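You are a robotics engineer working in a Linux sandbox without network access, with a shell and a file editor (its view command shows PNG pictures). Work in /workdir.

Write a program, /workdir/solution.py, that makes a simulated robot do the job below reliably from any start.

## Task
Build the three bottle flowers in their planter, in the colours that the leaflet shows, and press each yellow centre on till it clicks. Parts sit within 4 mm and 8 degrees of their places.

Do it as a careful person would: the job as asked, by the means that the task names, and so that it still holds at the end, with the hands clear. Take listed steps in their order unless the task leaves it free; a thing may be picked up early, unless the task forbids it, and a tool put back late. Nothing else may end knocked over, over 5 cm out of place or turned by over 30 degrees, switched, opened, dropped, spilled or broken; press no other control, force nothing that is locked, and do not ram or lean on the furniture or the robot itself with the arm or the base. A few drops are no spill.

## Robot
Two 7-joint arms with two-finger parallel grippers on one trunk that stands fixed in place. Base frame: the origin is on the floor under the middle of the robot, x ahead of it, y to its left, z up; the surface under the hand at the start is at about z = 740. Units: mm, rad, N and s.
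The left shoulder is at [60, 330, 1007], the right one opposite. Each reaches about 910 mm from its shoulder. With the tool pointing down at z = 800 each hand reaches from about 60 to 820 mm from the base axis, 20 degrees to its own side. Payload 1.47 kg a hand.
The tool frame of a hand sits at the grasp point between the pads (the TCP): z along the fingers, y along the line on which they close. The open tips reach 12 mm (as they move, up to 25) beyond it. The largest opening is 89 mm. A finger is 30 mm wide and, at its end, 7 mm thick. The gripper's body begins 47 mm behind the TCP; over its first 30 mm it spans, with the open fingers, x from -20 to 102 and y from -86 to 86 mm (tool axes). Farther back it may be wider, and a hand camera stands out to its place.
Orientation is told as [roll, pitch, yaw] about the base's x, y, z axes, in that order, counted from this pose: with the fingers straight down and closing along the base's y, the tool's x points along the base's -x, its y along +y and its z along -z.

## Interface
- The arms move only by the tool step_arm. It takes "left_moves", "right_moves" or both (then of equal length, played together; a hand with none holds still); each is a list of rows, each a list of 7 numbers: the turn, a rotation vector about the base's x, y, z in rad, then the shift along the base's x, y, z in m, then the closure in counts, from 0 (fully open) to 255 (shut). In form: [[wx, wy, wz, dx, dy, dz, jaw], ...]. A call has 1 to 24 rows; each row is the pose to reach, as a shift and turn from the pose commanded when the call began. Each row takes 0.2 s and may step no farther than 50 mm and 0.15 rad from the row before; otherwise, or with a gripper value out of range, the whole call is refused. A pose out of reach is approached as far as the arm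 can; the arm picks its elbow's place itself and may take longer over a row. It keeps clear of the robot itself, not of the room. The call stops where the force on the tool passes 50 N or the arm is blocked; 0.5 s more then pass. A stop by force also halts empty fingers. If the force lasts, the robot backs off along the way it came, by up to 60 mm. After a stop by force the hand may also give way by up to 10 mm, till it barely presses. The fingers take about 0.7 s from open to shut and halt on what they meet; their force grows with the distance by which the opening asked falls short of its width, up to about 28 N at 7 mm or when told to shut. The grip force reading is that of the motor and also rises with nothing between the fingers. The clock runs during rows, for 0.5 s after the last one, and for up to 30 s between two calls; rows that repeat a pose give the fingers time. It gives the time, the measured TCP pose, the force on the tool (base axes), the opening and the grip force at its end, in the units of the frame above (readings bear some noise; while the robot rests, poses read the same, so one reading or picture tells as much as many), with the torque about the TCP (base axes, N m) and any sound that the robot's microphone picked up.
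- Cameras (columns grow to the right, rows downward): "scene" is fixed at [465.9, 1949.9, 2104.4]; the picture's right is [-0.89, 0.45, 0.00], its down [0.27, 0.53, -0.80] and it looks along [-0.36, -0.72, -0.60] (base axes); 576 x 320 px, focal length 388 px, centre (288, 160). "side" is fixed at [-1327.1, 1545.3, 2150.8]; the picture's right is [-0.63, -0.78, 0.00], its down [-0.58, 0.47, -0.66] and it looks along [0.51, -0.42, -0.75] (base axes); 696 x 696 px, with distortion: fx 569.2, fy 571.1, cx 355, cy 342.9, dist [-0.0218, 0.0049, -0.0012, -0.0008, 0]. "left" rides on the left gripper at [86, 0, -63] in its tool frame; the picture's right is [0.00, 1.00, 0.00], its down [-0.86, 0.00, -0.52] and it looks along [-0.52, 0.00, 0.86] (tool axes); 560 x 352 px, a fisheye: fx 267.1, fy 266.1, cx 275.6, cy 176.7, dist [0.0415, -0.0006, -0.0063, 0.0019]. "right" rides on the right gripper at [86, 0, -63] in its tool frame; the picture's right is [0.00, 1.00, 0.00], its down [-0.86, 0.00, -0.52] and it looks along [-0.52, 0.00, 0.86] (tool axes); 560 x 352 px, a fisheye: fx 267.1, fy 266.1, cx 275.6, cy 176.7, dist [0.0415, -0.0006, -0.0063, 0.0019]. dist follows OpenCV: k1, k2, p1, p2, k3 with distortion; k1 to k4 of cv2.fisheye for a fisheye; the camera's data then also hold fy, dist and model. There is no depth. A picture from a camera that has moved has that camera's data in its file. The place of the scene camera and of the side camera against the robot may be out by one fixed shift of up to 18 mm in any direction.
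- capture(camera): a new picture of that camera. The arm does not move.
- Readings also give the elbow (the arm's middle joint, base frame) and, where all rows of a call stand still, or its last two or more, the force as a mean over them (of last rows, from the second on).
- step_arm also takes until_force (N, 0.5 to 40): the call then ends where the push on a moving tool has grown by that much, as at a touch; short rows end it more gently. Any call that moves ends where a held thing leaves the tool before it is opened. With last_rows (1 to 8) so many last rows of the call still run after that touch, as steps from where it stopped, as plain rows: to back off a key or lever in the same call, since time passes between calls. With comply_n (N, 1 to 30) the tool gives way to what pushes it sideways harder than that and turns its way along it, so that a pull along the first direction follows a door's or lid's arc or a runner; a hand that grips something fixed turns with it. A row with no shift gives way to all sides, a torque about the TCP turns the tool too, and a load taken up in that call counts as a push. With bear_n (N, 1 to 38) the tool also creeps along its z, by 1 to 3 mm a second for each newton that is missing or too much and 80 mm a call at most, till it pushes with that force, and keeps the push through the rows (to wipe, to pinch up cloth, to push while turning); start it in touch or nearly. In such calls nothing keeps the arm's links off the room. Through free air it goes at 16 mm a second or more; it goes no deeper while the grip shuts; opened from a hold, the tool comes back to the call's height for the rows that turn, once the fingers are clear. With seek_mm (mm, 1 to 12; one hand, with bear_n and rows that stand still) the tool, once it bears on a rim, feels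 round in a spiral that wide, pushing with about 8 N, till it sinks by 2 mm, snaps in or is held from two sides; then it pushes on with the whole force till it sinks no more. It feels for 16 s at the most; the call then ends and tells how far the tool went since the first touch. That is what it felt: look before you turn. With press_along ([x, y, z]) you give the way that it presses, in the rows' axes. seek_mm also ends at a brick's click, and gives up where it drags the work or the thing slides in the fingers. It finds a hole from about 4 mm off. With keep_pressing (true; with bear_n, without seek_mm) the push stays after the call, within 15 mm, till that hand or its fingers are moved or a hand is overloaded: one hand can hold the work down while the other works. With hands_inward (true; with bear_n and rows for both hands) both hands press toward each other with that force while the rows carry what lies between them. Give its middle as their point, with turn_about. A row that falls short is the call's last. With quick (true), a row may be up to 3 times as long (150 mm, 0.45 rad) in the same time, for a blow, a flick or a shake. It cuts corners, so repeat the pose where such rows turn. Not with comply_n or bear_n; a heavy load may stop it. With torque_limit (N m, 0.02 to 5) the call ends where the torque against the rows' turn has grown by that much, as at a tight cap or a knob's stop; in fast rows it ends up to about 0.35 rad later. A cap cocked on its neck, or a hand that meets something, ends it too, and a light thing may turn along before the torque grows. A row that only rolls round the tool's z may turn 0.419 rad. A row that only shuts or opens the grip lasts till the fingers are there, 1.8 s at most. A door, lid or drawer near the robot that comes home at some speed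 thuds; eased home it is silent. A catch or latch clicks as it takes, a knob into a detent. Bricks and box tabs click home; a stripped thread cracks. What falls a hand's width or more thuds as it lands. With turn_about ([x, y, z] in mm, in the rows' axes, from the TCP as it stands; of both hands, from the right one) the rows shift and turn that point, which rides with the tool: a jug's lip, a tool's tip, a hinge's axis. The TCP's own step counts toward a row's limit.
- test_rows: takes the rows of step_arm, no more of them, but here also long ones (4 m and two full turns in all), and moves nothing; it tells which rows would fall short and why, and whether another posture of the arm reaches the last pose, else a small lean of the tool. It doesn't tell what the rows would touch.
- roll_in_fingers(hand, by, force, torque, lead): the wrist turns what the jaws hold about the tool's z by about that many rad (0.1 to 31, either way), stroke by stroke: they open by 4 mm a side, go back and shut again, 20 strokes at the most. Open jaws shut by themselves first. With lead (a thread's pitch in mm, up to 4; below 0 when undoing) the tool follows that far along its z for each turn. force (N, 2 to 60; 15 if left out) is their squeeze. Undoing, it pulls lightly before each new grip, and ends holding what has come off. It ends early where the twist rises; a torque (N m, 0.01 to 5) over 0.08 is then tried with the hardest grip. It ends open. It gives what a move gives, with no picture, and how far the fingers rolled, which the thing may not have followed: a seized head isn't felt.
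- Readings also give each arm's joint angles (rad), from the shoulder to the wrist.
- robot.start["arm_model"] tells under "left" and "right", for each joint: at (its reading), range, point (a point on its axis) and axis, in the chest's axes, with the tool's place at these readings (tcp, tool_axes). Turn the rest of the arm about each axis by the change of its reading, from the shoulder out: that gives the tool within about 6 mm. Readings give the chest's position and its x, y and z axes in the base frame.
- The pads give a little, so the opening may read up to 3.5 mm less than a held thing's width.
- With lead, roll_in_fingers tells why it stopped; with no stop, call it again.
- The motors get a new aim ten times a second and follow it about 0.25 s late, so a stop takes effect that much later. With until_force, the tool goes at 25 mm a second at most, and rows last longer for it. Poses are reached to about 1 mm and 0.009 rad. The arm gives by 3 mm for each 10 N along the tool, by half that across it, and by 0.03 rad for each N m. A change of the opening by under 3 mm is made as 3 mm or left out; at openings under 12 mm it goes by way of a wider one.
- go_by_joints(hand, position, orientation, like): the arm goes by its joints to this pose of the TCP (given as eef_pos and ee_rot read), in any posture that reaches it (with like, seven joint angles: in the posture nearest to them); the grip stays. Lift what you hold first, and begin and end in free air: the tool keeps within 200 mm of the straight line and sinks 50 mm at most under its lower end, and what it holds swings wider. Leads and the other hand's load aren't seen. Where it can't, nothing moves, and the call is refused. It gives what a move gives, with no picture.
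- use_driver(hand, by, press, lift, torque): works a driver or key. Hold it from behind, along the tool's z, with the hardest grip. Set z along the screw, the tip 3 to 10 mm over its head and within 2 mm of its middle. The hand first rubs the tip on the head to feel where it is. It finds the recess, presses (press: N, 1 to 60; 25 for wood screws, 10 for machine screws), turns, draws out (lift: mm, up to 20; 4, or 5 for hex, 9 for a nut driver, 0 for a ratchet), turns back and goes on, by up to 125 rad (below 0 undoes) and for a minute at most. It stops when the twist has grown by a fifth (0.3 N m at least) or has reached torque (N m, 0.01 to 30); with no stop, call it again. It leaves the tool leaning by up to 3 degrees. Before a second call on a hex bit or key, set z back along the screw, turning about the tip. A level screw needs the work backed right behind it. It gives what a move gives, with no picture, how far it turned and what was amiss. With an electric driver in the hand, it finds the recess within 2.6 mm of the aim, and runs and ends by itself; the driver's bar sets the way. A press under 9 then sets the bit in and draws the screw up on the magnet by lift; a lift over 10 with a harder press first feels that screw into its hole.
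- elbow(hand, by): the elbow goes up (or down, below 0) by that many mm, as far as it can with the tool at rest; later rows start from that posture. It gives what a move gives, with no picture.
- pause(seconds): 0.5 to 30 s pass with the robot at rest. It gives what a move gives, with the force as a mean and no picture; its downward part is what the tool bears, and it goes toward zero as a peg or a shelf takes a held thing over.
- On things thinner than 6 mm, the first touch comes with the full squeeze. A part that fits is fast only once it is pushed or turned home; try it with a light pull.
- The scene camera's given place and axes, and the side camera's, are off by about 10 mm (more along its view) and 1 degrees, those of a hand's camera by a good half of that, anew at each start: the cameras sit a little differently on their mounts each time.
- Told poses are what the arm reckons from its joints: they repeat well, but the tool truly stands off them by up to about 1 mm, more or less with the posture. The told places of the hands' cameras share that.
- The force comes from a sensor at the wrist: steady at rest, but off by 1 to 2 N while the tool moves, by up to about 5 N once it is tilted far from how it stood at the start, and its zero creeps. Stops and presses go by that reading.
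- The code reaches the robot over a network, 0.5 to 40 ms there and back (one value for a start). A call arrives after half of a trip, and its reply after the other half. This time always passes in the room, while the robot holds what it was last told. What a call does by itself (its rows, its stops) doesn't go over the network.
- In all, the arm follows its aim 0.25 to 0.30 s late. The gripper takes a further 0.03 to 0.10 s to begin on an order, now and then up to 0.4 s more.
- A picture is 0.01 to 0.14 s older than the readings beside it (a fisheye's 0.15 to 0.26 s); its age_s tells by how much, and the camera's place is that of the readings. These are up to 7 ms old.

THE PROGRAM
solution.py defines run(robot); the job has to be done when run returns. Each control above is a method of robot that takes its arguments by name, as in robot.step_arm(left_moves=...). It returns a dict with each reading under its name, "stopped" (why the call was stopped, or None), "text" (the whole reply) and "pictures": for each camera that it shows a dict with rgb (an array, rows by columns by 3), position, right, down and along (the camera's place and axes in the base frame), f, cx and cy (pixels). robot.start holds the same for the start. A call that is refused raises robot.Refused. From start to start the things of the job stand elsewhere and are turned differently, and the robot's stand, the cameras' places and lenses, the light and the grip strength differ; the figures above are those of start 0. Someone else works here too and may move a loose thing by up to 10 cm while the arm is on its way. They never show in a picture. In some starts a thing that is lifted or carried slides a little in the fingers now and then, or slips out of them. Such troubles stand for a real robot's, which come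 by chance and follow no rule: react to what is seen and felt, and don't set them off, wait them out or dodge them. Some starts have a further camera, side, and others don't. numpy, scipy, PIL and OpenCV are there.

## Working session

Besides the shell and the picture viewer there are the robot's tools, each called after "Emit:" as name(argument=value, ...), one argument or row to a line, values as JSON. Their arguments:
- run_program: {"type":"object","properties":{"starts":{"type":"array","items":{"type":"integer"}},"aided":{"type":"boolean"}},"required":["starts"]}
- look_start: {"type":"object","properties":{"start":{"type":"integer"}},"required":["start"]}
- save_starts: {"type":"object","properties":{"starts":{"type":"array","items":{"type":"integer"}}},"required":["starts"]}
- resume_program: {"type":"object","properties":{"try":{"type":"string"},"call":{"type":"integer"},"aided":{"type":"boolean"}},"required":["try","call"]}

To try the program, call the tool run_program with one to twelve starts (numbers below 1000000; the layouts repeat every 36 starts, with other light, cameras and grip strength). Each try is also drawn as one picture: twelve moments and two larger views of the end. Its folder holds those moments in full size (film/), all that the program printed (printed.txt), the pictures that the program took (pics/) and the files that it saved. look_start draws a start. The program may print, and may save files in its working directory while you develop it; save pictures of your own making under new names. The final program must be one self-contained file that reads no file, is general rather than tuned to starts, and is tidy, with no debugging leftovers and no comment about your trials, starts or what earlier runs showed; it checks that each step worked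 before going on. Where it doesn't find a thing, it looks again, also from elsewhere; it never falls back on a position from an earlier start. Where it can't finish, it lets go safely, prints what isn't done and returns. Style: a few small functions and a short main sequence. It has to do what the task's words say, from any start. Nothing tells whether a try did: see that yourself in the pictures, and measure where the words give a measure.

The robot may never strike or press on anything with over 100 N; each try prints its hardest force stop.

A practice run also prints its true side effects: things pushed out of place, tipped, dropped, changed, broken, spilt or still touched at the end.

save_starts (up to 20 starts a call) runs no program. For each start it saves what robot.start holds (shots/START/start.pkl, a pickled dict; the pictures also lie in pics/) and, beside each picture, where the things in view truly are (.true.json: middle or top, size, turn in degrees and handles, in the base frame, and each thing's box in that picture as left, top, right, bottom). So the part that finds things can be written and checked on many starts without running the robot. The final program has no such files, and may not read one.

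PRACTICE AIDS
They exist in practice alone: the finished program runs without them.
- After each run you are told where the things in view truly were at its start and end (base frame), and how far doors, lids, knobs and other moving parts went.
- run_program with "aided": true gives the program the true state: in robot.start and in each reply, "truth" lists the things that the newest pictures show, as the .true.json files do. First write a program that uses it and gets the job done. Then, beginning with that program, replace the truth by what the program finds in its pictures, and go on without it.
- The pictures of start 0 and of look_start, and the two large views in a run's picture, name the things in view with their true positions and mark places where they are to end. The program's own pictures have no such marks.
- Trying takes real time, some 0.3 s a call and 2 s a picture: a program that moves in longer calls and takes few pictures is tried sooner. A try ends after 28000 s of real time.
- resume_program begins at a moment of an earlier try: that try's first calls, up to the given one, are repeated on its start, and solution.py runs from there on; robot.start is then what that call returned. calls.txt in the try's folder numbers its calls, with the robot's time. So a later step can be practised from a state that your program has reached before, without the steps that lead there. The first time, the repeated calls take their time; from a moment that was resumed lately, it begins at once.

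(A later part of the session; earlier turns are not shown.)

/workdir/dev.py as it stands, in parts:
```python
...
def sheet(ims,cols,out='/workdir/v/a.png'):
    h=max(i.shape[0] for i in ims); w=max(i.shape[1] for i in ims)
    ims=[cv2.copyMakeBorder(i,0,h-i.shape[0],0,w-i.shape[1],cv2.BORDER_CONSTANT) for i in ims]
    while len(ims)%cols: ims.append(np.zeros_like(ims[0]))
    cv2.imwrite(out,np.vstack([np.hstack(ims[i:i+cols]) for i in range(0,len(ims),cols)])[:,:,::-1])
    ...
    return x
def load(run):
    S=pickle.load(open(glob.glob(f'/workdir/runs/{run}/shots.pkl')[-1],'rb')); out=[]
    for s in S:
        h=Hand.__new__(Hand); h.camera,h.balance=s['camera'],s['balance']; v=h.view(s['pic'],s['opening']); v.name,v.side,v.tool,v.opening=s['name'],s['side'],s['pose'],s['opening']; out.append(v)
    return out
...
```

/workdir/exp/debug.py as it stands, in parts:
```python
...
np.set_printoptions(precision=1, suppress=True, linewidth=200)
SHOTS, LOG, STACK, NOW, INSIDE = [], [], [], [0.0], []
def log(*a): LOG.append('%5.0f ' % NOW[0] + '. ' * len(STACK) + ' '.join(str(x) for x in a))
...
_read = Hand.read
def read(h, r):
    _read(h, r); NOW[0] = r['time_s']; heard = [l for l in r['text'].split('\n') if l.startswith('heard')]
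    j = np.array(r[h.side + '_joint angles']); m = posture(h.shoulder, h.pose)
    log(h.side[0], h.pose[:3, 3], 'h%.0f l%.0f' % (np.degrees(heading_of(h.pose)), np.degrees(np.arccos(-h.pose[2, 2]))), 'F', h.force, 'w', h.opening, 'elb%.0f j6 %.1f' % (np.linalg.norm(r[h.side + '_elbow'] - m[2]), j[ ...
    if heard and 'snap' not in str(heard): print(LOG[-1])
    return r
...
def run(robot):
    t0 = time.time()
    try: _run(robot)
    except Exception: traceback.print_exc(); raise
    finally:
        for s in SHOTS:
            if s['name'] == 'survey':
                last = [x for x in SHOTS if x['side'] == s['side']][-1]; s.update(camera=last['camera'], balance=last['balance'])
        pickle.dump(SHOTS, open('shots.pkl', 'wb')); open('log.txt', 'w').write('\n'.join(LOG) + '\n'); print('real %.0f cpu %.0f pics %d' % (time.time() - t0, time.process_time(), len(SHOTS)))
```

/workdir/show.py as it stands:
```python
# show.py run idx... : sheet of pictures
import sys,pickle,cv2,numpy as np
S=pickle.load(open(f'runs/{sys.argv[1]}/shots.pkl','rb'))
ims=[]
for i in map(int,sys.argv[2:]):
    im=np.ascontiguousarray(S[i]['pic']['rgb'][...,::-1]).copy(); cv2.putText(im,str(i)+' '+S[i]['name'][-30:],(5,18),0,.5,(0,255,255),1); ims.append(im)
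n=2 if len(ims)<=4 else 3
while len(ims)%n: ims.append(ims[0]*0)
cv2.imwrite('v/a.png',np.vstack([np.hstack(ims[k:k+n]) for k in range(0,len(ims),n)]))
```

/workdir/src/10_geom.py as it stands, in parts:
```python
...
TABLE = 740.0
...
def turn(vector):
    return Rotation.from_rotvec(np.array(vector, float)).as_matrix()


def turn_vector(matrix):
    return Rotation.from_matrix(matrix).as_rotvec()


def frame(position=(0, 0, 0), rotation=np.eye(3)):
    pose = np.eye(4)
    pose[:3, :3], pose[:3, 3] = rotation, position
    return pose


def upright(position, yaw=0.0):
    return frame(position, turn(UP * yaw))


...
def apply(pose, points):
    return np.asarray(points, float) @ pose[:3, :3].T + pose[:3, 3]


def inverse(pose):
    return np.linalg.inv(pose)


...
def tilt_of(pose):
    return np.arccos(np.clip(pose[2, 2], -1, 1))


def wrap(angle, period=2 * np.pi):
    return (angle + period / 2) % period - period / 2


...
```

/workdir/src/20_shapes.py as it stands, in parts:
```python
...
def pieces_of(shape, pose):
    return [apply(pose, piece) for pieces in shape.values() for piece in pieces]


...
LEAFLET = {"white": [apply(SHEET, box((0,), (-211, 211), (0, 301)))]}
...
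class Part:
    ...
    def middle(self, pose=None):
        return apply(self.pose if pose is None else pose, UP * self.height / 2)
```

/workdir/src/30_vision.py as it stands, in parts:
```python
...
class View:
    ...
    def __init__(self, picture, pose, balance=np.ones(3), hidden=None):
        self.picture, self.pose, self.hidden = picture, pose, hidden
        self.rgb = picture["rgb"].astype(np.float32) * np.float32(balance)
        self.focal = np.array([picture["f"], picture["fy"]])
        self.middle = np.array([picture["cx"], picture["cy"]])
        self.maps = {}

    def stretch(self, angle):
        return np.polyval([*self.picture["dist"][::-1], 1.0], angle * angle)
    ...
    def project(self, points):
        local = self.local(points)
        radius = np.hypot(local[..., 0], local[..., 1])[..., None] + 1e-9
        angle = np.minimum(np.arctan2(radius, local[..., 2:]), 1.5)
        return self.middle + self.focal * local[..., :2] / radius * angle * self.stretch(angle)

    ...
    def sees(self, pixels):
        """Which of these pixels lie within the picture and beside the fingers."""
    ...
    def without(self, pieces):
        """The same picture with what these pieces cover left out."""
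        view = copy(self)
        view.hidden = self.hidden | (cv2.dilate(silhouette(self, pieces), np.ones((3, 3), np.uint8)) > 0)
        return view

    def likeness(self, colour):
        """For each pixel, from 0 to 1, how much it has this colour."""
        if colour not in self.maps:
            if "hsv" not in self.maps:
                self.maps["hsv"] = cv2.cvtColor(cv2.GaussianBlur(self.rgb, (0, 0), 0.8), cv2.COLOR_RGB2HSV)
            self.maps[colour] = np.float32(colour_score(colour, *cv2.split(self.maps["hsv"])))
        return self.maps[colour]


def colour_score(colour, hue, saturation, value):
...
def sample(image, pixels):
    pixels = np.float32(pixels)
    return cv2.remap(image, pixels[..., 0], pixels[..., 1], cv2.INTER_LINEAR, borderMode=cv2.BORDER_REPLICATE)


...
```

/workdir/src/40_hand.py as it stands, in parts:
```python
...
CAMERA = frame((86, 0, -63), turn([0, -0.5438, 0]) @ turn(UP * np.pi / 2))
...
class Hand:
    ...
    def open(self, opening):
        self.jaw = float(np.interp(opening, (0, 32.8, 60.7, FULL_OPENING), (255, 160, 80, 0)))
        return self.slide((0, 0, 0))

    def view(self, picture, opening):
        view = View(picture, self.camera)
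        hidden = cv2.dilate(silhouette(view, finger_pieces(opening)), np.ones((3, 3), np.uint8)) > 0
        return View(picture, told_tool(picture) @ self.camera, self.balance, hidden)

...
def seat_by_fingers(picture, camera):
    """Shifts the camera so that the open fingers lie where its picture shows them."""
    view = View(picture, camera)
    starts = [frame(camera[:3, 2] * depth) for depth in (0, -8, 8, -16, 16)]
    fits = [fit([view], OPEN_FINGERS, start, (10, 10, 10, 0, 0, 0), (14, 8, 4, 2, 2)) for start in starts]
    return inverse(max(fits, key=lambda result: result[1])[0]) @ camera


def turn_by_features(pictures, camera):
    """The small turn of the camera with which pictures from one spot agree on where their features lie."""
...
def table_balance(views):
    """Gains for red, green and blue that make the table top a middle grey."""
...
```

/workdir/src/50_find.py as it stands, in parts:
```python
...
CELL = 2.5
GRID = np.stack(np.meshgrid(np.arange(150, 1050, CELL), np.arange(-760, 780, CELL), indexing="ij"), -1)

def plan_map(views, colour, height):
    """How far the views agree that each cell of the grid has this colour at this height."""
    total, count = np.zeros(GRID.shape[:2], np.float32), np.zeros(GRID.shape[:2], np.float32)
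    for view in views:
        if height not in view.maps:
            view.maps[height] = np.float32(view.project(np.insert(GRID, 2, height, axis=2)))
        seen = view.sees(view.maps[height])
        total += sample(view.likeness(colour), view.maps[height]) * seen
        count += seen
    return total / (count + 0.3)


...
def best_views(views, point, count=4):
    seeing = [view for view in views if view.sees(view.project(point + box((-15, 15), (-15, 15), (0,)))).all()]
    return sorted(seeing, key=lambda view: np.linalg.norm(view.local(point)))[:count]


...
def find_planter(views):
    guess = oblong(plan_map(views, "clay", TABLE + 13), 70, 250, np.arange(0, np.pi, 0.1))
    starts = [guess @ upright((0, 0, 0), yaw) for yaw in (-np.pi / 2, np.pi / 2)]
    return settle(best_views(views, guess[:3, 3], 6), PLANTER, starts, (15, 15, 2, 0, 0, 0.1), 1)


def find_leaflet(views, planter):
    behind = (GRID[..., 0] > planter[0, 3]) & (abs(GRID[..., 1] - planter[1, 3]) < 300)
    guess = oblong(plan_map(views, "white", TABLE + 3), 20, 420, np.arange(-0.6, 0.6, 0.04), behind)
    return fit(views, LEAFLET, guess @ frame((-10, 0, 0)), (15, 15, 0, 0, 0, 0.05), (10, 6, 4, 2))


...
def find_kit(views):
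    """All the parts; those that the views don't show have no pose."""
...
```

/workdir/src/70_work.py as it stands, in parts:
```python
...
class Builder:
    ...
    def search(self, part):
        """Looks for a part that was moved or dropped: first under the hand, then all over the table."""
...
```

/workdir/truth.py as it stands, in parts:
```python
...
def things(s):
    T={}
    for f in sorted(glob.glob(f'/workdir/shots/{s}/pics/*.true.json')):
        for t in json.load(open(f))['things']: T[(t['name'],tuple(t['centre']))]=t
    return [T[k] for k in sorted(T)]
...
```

View /workdir/v/a.png

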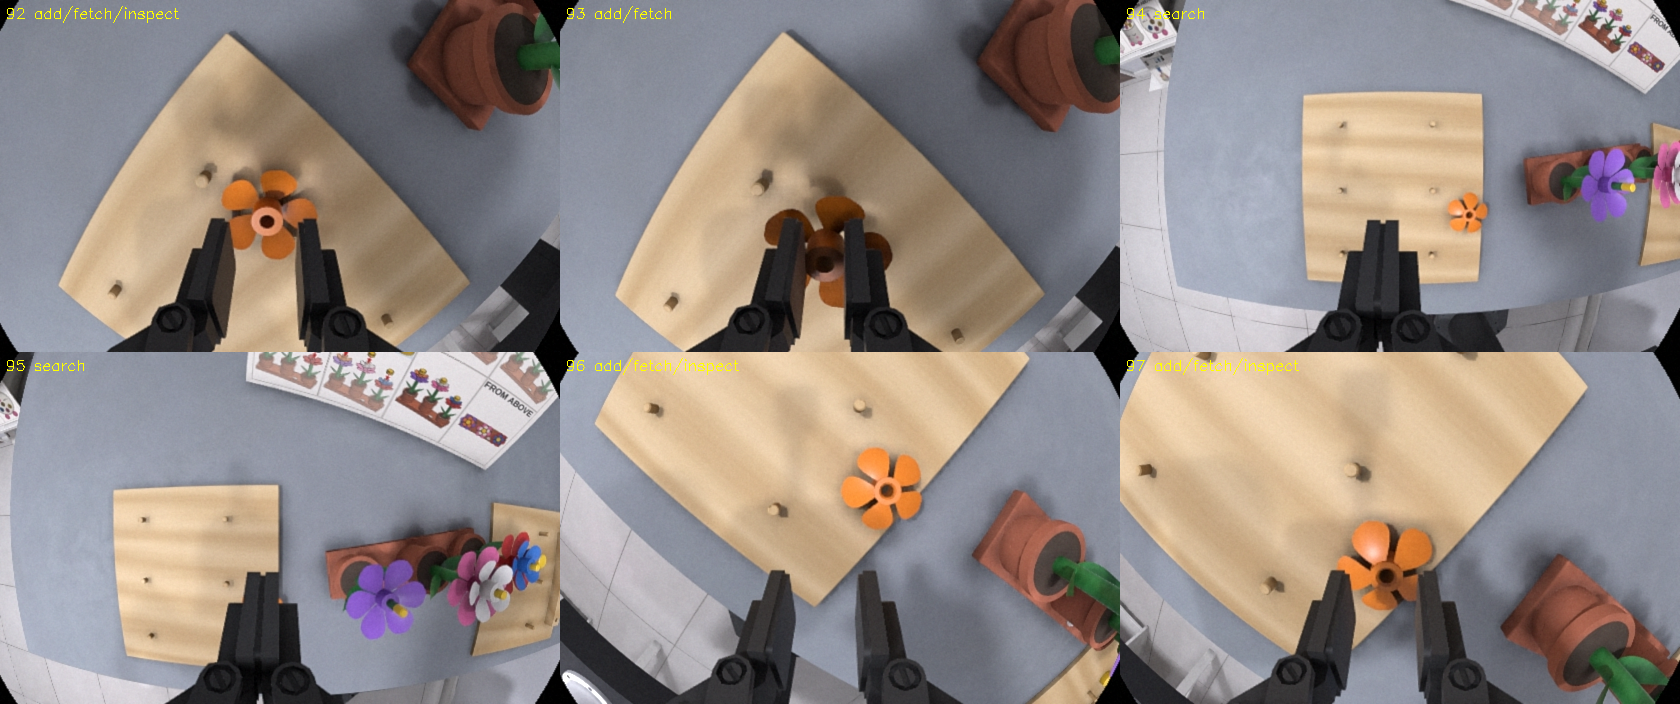

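```bash
cd /workdir && tail -32 runs/014_start42/log.txt | sed -E 's/(\. )+//; s/ +/ /g; s/F \[[^]]*\]//' | cut -c1-220; tail -3 runs/014_start42/printed.txt | cut -c1-400; python3 sm.py 013 014 | grep -o "REGRIP@[0-9]*" | head
cat > pegs.py <<'P'
exec(open('dev.py').read())
ims=[]
for r in ('014_start40','014_start49','014_start52','013_start37','013_start43','013_start44'):
    V=[v for v in load(r) if v.name=='survey']
    wood=plan_map(V,'wood',TABLE+9)
    for c in cv2.findContours(np.uint8(wood>0.6),cv2.RETR_EXTERNAL,cv2.CHAIN_APPROX_SIMPLE)[0]:
        if cv2.contourArea(c)*CELL**2>150**2:
            (cy,cx),(w,h),a=cv2.minAreaRect(c); mid=GRID[0,0]+np.array([cx,cy])*CELL; yaw=wrap(-np.radians(a),np.pi/2)
            print(r,mid,w*CELL,h*CELL,a)
            if mid[1]>0:
                P=upright([*mid,TABLE+9],yaw); g=np.stack(np.meshgrid(np.arange(-170,170,1.),np.arange(-170,170,1.),indexing='ij'),-1); g=apply(P,np.insert(g,2,0,axis=2))
                vs=best_views(V,P[:3,3],3); ims.append(np.uint8(np.mean([sample(v.rgb,v.project(g)) for v in vs],0).clip(0,255)))
sheet(ims,3)
P
python3 pegs.py
```

```text
 191 r [616. -5.7 931.7] h-26 l17  w 8.0 elb126 j6 1.3 
 194 r [616.1 -5.9 923.3] h-26 l17  w 8.0 elb125 j6 1.3 TOUCH
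 194 let_go
 195 r [616.1 -5.9 923.3] h-26 l17  w 21.7 elb125 j6 1.3 
 198 r [ 616. -5.2 1001.7] h-26 l17  w 21.7 elb111 j6 1.4 
 198 sits green stem
 198 pic 30
 198 settle ['green', 'yellow'] [616.1 -6.1 789.6] ax[ 0.1 -0. ] yaw -2 d [-0.3 0.3 -0.7] share 0.65
 198 add stem
 198 fetch green stem
 200 r [ 615.8 -5.6 1001.5] h-26 l17  w 21.7 elb111 j6 1.4 
 200 inspect green stem
 203 r [ 612.3 -348.5 1004. ] h-40 l17  w 21.7 elb126 j6 1.2 
 203 pic 31
 205 r [ 617. -404.4 964.5] h-40 l17  w 21.7 elb137 j6 1.1 
 205 pic 32
 205 settle ['green', 'yellow'] [ 617.8 -404. 747.5] ax[ 0. -0.1] yaw 13 d [ 1.3 0.3 -0.6] share 0.66
 205 fit ['green', 'yellow'] [ 617.8 -404. 747.5] ax[ 0. -0.1] yaw 13 d [0. 0. 0.] share 0.69
 205 grip green stem
 207 r [ 617.8 -403.8 943.5] h-41 l17  w 21.7 elb140 j6 1.0 
 212 r [ 618.6 -404.8 881.2] h-41 l17  w 21.7 elb149 j6 0.9 
 214 r [ 618.7 -404.8 881.3] h-41 l17  w 8.0 elb149 j6 0.9 
 216 r [ 618.4 -404.7 921. ] h-41 l17  w 8.0 elb143 j6 1.0 
 216 pic 33
 216 settle ['green', 'yellow'] [-40.5 -0.1 127.7] ax[ 0.3 0. -1. ] yaw -126 d [ 0.3 -0.2 0.3] share 0.84
 216 fit ['green', 'yellow'] [-40.8 0.1 127.3] ax[ 0.3 -0. -0.9] yaw -126 d [0. 0. 0.] share 0.81
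 216 put_on 2
 216 bring 2
 221 r [562.8 84.3 988. ] h1 l17  w 8.0 elb186 j6 1.6 
 222 r [562.9 84. 988.5] h1 l17  w 8.0 elb187 j6 1.6 
 222 r [563.7 82.8 993.2] h1 l17  w 8.0 elb179 j6 1.6 
 224 r [563.5 83.1 993.4] h1 l17  w 8.0 elb179 j6 1.6 
Refused: it found no way there; nothing moved
014_start40 [638.75 297.5 ] 277.5 260.0 90.0
014_start40 [ 618.74 -320.11] 261.88867568969727 279.71118927001953 2.602562189102173
014_start49 [490. 350.] 275.0 265.0 90.0
014_start49 [ 491.25 -247.5 ] 277.5 260.0 90.0
014_start52 [ 491.25 -248.75] 277.5 262.5 90.0
014_start52 [487.45 387.3 ] 277.8008460998535 263.09654235839844 89.157470703125
013_start37 [ 538.75 -248.75] 277.49996185302734 257.49996185302734 90.0
013_start37 [537.09 373.27] 278.5759735107422 261.2985420227051 85.91438293457031
013_start43 [ 656.78 -249.18] 279.5975875854492 261.33874893188477 84.03550720214844
013_start43 [638.75 350.  ] 277.5 260.0 90.0
013_start44 [ 491.25 -401.25] 277.49996185302734 262.49996185302734 90.0
013_start44 [481.09 182.56] 262.53671646118164 279.044246673584 1.6135388612747192Traceback (most recent call last):
  File "/workdir/sm.py", line 3, in <module>
    L=open(d+'/log.txt').read().split('\n'); out=[]; cur=None; ph=''
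      ~~~~^^^^^^^^^^^^^^
FileNotFoundError: [Errno 2] No such file or directory: 'runs/014_start47/log.txt'
```

View /workdir/v/a.png

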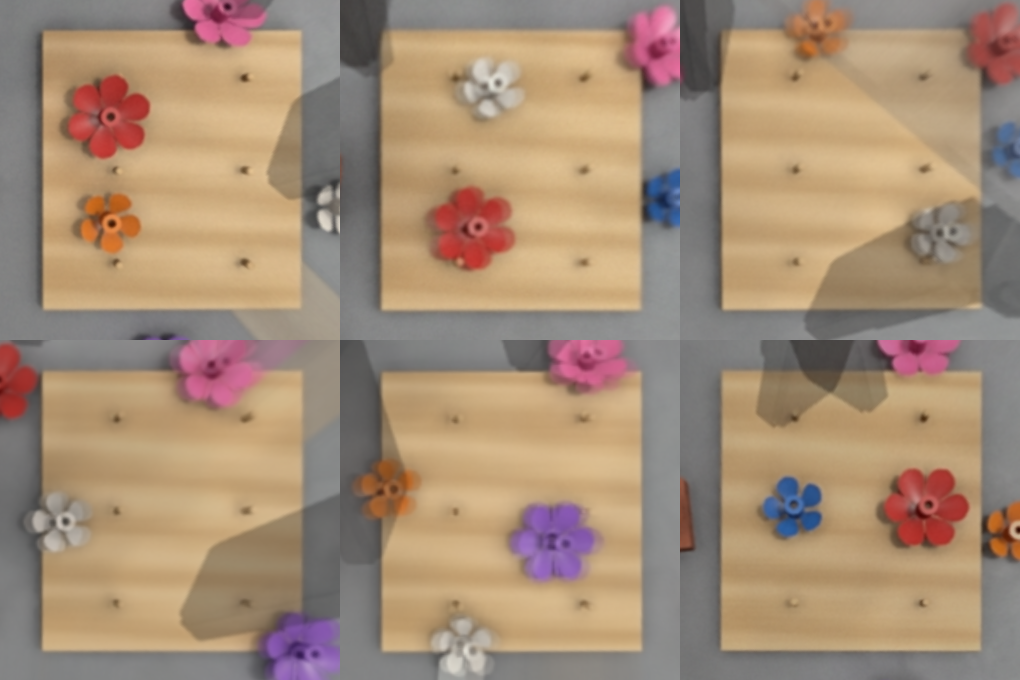

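```bash
cd /workdir && sed -i 's/if mid\[1\]>0/if mid[1]<0/; s/print(r,mid.*//' pegs.py && python3 pegs.py; python3 sm.py 013 014_start4[29] 014_start5[235] | grep -o "REGRIP@[0-9]*" | head
```

```text
(no output)
```

View /workdir/v/a.png

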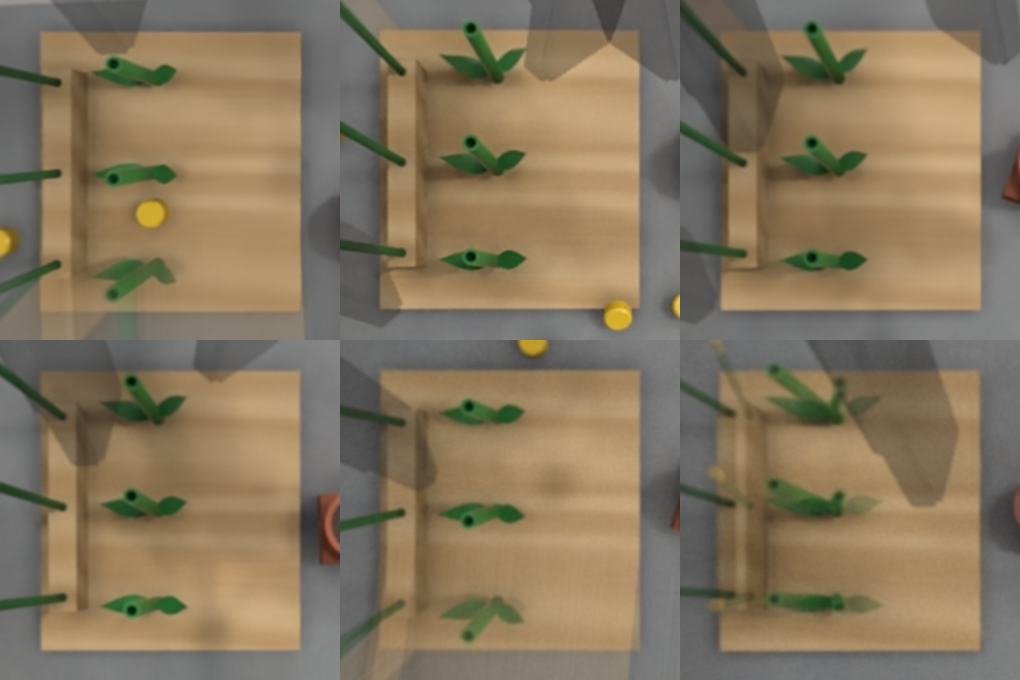

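```bash
cd /workdir && cat truth.py | head -20; cat > c48.py <<'P'
exec(open('dev.py').read())
import truth
for r in sys.argv[1:]:
    s=int(r.split('start')[1]); T=truth.things(s%36)
    V=[v for v in load(r) if v.name=='survey']
    for side in ('left','right'):
        v=[x for x in V if x.side==side][0]; cam=inverse(v.tool)@v.pose; d=inverse(CAMERA)@cam
        print(r,side,'cam shift',d[:3,3],'rot deg',np.degrees(turn_vector(d[:3,:3])))
    planter,sh=find_planter(V); leaflet,_=find_leaflet(V,planter); B=[v.without(pieces_of(LEAFLET,leaflet)) for v in V]
    parts=find_kit(B)
    M=np.array([t['middle'] if 'middle' in t else t['top'] for t in T],float) if isinstance(T,list) else None
    for p in parts:
        m=p.middle(); k=np.argmin(np.linalg.norm(M-m,axis=1)); print('  ',p.name,m.round(0),(m-M[k]).round(1),'tilt %.0f'%np.degrees(tilt_of(p.pose)))
P
python3 -c "
import truth; T=truth.things(12); print(type(T)); print(T if not isinstance(T,list) else T[:2])" | cut -c1-600
```

```text
import json,glob,pickle
def things(s):
    T={}
    for f in sorted(glob.glob(f'/workdir/shots/{s}/pics/*.true.json')):
        for t in json.load(open(f))['things']: T[(t['name'],tuple(t['centre']))]=t
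    return [T[k] for k in sorted(T)]
def start(s): return pickle.load(open(f'/workdir/shots/{s}/start.pkl','rb'))
<class 'list'>
[{'name': 'flower centre', 'centre': [337.0, -485.0, 747.0], 'size': [27.0, 27.0, 14.0], 'yaw': 116.0, 'tilt': 0, 'foot_top_z': [740.0, 754.0], 'box': [227, 544, 238, 555]}, {'name': 'flower centre', 'centre': [357.0, -374.0, 753.0], 'size': [27.0, 27.0, 14.0], 'yaw': -91.0, 'tilt': 32, 'foot_top_z': [739.0, 766.0], 'box': [260, 511, 271, 522]}]
```

```bash
cd /workdir && sed -i "s/M=np.array.*/M=np.array([t['centre'] for t in T],float)/" c48.py && python3 c48.py 014_start48 014_start49
```

```text
014_start48 left cam shift [ 3.04 -5.75  1.56] rot deg [ 0. -0. -0.]
014_start48 right cam shift [-3.53 -1.03 -1.86] rot deg [-0.  0. -0.]
   green stem [ 499. -522.  824.] [ 2.9 -2.4 -2.4] tilt 1
   green stem [ 414. -517.  822.] [ 3.2 -0.7 -3.9] tilt 0
   green stem [ 584. -527.  825.] [ 3.1 -1.9 -1.3] tilt 1
   green sleeve [ 414. -432.  786.] [ 4.8  0.6 -1.4] tilt 0
   green sleeve [ 597. -444.  784.] [ 5.1 -0.2 -2.9] tilt 0
   green sleeve [ 506. -435.  788.] [5.8 2.6 0.6] tilt 0
   red large ring [565. 386. 749.] [5.2 1.4 0.5] tilt 1
   pink large ring [359. 194. 759.] [6.5 0.7 1.3] tilt 2
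   purple large ring [774. 260. 752.] [5.6 1.3 2.6] tilt 0
   blue small ring [315.  94. 751.] [7.7 3.1 0.6] tilt 4
   white small ring [568.  72. 760.] [ 5.4 -0.7  1.8] tilt 1
   orange small ring [637. 160. 753.] [ 5.4 -1.2  3.5] tilt 4
   yellow centre [ 364. -373.  754.] [7.1 1.  1.4] tilt 26
   yellow centre [ 345. -483.  750.] [7.7 2.2 2.5] tilt 1
   yellow centre [671. -19. 752.] [ 5.  -1.   4.5] tilt 7
014_start49 left cam shift [-1.74 -0.6   1.68] rot deg [ 0.2  -0.02  0.06]
014_start49 right cam shift [-0.13 -0.41 -1.31] rot deg [-0.33 -0.12 -0.57]
   green stem [ 406. -343.  826.] [ 0.7  1.5 -0.3] tilt 0
   green stem [ 575. -343.  826.] [ 0.1  1.6 -0.3] tilt 0
   green stem [ 490. -343.  826.] [ 0.3  1.6 -0.2] tilt 0
   green sleeve [ 582. -261.  787.] [ 0.1  2.2 -0.5] tilt 0
   green sleeve [ 490. -261.  786.] [ 0.1  2.4 -1. ] tilt 0
   green sleeve [ 399. -260.  788.] [0.9 2.8 1.1] tilt 0
   red large ring [549. 310. 758.] [ 0.2  0.8 -0.2] tilt 1
   pink large ring [368. 499. 751.] [-0.2  1.2 -0.4] tilt 13
   purple large ring [616.  81. 750.] [0.  0.5 1.2] tilt 1
   blue small ring [518. 513. 749.] [ 0.1 -1.5 -0.2] tilt 1
   white small ring [412. 329. 758.] [-0.2  1.6 -0.1] tilt 0
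   orange small ring [325. 142. 749.] [ 0.3 -1.8  0. ] tilt 2
   yellow centre [627. -72. 749.] [-0.4  1.3  2.3] tilt 8
   yellow centre [ 636. -140.  753.] [-1.2  2.  -0.2] tilt 9
   yellow centre [ 452. -433.  749.] [-0.   2.3  1.7] tilt 0
```

```bash
cd /workdir && cat > c2.py <<'P'
exec(open('dev.py').read())
for d in sorted(glob.glob('runs/01[0-4]_start*')):
    try: S=pickle.load(open(d+'/shots.pkl','rb'))
    except: continue
    out=[]
    for side in ('left','right'):
        s=[x for x in S if x['side']==side]
        dd=inverse(CAMERA)@s[-1]['camera']; out.append(np.round(np.degrees(turn_vector(dd[:3,:3])),3))
        if '48' in d:
            pics=[x['pic'] for x in s[3:7]]
            sift=cv2.SIFT_create(contrastThreshold=0.015, enable_precise_upscale=True)
            print([len(sift.detect(cv2.cvtColor(p['rgb'],cv2.COLOR_RGB2GRAY))) for p in pics], turn_by_features(pics,s[-1]['camera']))
    print(d[5:],*out,end=' | ')
P
python3 c2.py; python3 show.py 014_start48 3 4 5 6
```

```text
010_start10 [ 0.02 -0.05 -0.21] [0.38 0.08 0.06] | 010_start11 [-0.36  0.2  -0.83] [ 0.2  -0.02 -0.17] | 010_start12 [-0.09  0.17  0.04] [-0.24 -0.12  0.29] | 010_start13 [-0.37  0.36 -0.43] [-0.08  0.09 -0.12] | 010_start14 [ 0.19 -0.06 -0.11] [-0.06  0.25 -0.01] | 010_start3 [-0.23 -0.2   0.51] [-0.21  0.52  0.07] | 010_start4 [0.24 0.49 0.1 ] [-0.31  0.24  0.12] | 010_start5 [0.17 0.05 0.59] [-0.31 -0.04  0.28] | 010_start6 [-0.29 -0.27 -0.14] [0.08 0.21 0.41] | 010_start7 [ 0.04 -0.25  0.06] [-0.23 -0.25 -0.22] | 010_start8 [0.74 0.16 0.01] [ 0.14 -0.12 -0.3 ] | 010_start9 [-0.69 -0.25  0.14] [0.02 0.02 0.06] | 011_start0 [ 0. -0.  0.] [ 0. -0.  0.] | 011_start3 [ 0. -0.  0.] [ 0. -0.  0.] | 012_start0 [0.21 0.08 0.29] [ 0.15 -0.01 -0.64] | 013_start37 [ 0.28  0.27 -0.04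] [-0.25  0.27  0.37] | 013_start38 [-0.03  0.32  0.4 ] [ 0.08  0.15 -0.53] | 013_start41 [-0.17 -0.04 -0.51] [ 0.14  0.07 -0.68] | 013_start43 [-0.08  0.52 -0.14] [ 0.01  0.32 -0.51] | 013_start44 [-0.22 -0.06 -0.31] [ 0.23  0.23 -0.09] | 013_start46 [-0.53  0.06  0.03] [ 0.03 -0.42 -0.35] | 014_start40 [-0.1  -0.48 -0.07] [ 0.15  0.23 -0.08] | 014_start42 [ 0. -0.  0.] [0.08 0.25 0.53] | 014_start45 [ 0. -0.  0.] [-0.07  0.37  0.39] | [1023, 1084, 717, 763] [-0.01  0.   -0.01]
[981, 1062, 768, 1200] [-0.01  0.   -0.  ]
014_start48 [ 0. -0.  0.] [ 0. -0.  0.] | 014_start49 [ 0.2  -0.02  0.06] [-0.33 -0.12 -0.57] | 014_start51 [ 0. -0.  0.] [-0.32  0.56  0.23] | 014_start52 [ 0.22 -0.35 -0.12] [-0.31 -0.2   0.05] | 014_start53 [ 0.27 -0.13 -0.62] [-0.13  0.01  0.23] | 014_start55 [ 0.47  0.04 -0.08] [-0.34  0.2   0.31] | 
```

```bash
cd /workdir && cp -r src keep/src_v2 && python3 - <<'P'
import re
def sub(f,a,b):
    t=open(f).read(); assert t.count(a)==1,(f,a,t.count(a)); open(f,'w').write(t.replace(a,b))
# ---- memory
sub('src/30_vision.py','''        self.maps = {}

    def stretch''','''        self.hsv = cv2.cvtColor(cv2.GaussianBlur(self.rgb, (0, 0), 0.8), cv2.COLOR_RGB2HSV)
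        self.maps, self.plan = {}, {}

    def stretch''')
sub('src/30_vision.py','''            if "hsv" not in self.maps:
                self.maps["hsv"] = cv2.cvtColor(cv2.GaussianBlur(self.rgb, (0, 0), 0.8), cv2.COLOR_RGB2HSV)
            self.maps[colour] = np.float32(colour_score(colour, *cv2.split(self.maps["hsv"])))
''','''            self.maps = dict([*self.maps.items()][-1:])
            self.maps[colour] = np.float32(colour_score(colour, *cv2.split(self.hsv)))
''')
sub('src/50_find.py','''def plan_map(views, colour, height):''','''def plan_map(views, colour, height, doubt=0.3):''')
sub('src/50_find.py','''        if height not in view.maps:
            view.maps[height] = np.float32(view.project(np.insert(GRID, 2, height, axis=2)))
        seen = view.sees(view.maps[height])
        total += sample(view.likeness(colour), view.maps[height]) * seen
        count += seen
    return total / (count + 0.3)''','''        pixels = view.project(np.insert(GRID[::4, ::4], 2, height, axis=2))
        pixels = cv2.remap(np.float32(pixels), *np.float32(np.indices(total.shape)[::-1] / 4), cv2.INTER_LINEAR)
        seen = view.sees(pixels)
        total += sample(view.likeness(colour), pixels) * seen
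        count += seen
    return total / (count + doubt)''')
sub('src/30_vision.py','self.maps, self.plan = {}, {}','self.maps = {}')
sub('exp/debug.py','''                last = [x for x in SHOTS if x['side'] == s['side']][-1]; s.update(camera=last['camera'], balance=last['balance'])''','''                s.update(camera=HANDS[s['side']].camera, balance=HANDS[s['side']].balance)''')
sub('exp/debug.py','''    _read(h, r); NOW''','''    _read(h, r); HANDS[h.side] = h; NOW''')
sub('exp/debug.py','''SHOTS, LOG, STACK, NOW, INSIDE = [], [], [], [0.0], []''','''SHOTS, LOG, STACK, NOW, INSIDE, HANDS = [], [], [], [0.0], [], {}''')
sub('exp/debug.py','np.arccos(-h.pose[2, 2])','np.arccos(np.clip(-h.pose[2, 2], -1, 1))')
sub('dev.py','''    for s in S:
        h=Hand''','''    for side in ('left','right'):
        own=[s for s in S if s['side']==side]
        if len(own)>=7 and abs(turn_vector((inverse(CAMERA)@own[-1]['camera'])[:3,:3])).max()<1e-6:
            pics=[s['pic'] for s in own[3:7]]; c=own[-1]['camera']; c=c@frame(rotation=turn(turn_by_features(pics,c)))
            c=seat_by_fingers(dict(pics[0],rgb=np.median([p['rgb'] for p in pics],axis=0)),c)
            h=Hand.__new__(Hand); h.camera,h.balance=c,np.ones(3); b=table_balance([h.view(p,88.9) for p in pics])
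            for s in own: s['camera'],s['balance']=c,b
    for s in S:
        if only and only not in s['name']: continue
        h=Hand''')
sub('dev.py','def load(run):','def load(run,only=None):')
P
sed -i "s/V=\[v for v in load(r) if v.name=='survey'\]/V=load(r,'survey')/" c48.py; /usr/bin/time -v python3 c48.py 014_start48 2>&1 | egrep -v "^\s+(Page|Swaps|File|Socket|Signals|Major|Minor|Vol|Invol|Average|Exit|Percent|System|Command|Elapsed)"
```

```text
bash: line 138: /usr/bin/time: No such file or directory
```

```bash
cd /workdir && cat >> c48.py <<'P'
import resource,time; print('MB',resource.getrusage(0).ru_maxrss/1024,'cpu',time.process_time())
P
sed -i 's/^    for p in parts:/    pickle.dump((planter,leaflet,plan_map(B,"wood",TABLE+9),[(p.kind.name,p.colour,p.pose) for p in parts]),open(f"v\/t{s}.pkl","wb"))\n    for p in parts:/' c48.py; python3 c48.py 014_start48
```

```text
014_start48 left cam shift [ 2.62 -6.7   1.99] rot deg [-0.52  0.03 -0.36]
014_start48 right cam shift [-3.8  -2.07 -1.45] rot deg [-0.6   0.1  -0.08]
   green stem [ 413. -517.  823.] [ 1.7 -0.6 -2.8] tilt 0
   green stem [ 582. -527.  826.] [ 1.4 -1.8  0. ] tilt 0
   green stem [ 497. -522.  825.] [ 1.4 -1.8 -1.5] tilt 0
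   green sleeve [ 503. -438.  786.] [ 2.9  0.4 -0.6] tilt 0
   green sleeve [ 594. -444.  785.] [ 2.4 -0.1 -2.5] tilt 0
   green sleeve [ 411. -433.  787.] [ 2.3  0.1 -0.2] tilt 0
   red large ring [562. 386. 750.] [1.6 1.5 1. ] tilt 1
   pink large ring [354. 194. 757.] [ 1.4  0.6 -1.1] tilt 1
   purple large ring [770. 261. 750.] [2.3 1.8 1.4] tilt 1
   blue small ring [311.  92. 750.] [4.2 1.  0.1] tilt 4
   white small ring [566.  72. 759.] [ 3.  -0.5  1. ] tilt 1
   orange small ring [635. 161. 750.] [ 2.7 -0.2  0.7] tilt 2
   yellow centre [669. -18. 748.] [ 3.3 -0.   1.4] tilt 9
   yellow centre [ 361. -373.  754.] [4.  0.6 1.2] tilt 29
   yellow centre [ 341. -484.  749.] [4.3 1.2 2.2] tilt 1
MB 253.69140625 cpu 19.720429548
```

```bash
cd /workdir
python3 - <<'P'
import glob,re,numpy as np
for d in sorted(glob.glob('runs/01[234]_start*')):
    try: L=open(d+'/log.txt').read().split('\n')
    except: continue
    out=[];cur=None
    for l in L:
        m=re.match(r' *(\d+) ((?:\. )*)(.*)',l)
        if not m: continue
        txt=m[3];w=txt.split()
        if w[0]=='fetch': cur=[w[1][:2]+w[2][:2],None]
        if w[0]=='let_go': cur=None
        g=re.search(r"\] \[(.*?)\] ax.* d \[(.*?)\] share (.*)",txt)
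        if cur and g and abs(float(g[1].split()[2]))<300:
            dd=np.array(g[2].split(),float)
            if np.linalg.norm(dd)>2.5 and float(g[3])>.5: out.append(f'{m[1]}{cur[0]}{"*" if cur[1] is None else ""} {dd} {g[3]}')
            cur[1]=1
    print(d[5:],'; '.join(out)[:420])
P
```

```text
012_start0 
013_start37 258grsl [4.2 0.9 0.1] 0.52; 581whsm [ 0.8 -0.1  2.6] 0.60; 688yece* [-2.2  0.   2.3] 0.68
013_start38 
013_start41 
013_start43 134grst [-3.1 -0.3 -1. ] 0.79
013_start44 733yece* [-1.1 -0.1  2.4] 0.91
013_start46 761yece* [-0.1  0.7  3. ] 0.71
014_start40 79grst* [-1.3 -1.7  4.7] 0.73; 85grst [-5.   0.9  2.1] 0.79
014_start42 144grst [-2.6 -0.4  2.8] 0.80; 184grst [-2.8 -0.4  2.6] 0.73
014_start45 94grst [-3.   0.1  2.5] 0.64; 105grst [-12.2   0.7  -6.1] 0.69; 196grst* [-1.3  0.   3.4] 0.79; 207grst [-3.   0.1  2.4] 0.84; 211grst [-12.9   0.7  -6.8] 0.69; 221grst [ 6.8 -0.5  7.4] 0.74; 241grst [12.  -0.7  7.2] 0.77; 252grst [12.4 -0.7  7.3] 0.79
014_start48 
014_start49 
014_start51 
014_start52 249grsl [-1.5 -0.   2.2] 0.69; 299grsl [-1.3  0.9 -3.2] 0.70
014_start53 140grst [-1.1 -0.7  3.3] 0.78
014_start55 111grst [-1.5  0.1  3.3] 0.84; 113grst [-1.5  0.1  3.3] 0.84; 367rela* [-2.7 -0.9 -0.6] 0.88; 715yece [-2.4 -0.1  2.8] 0.77
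```

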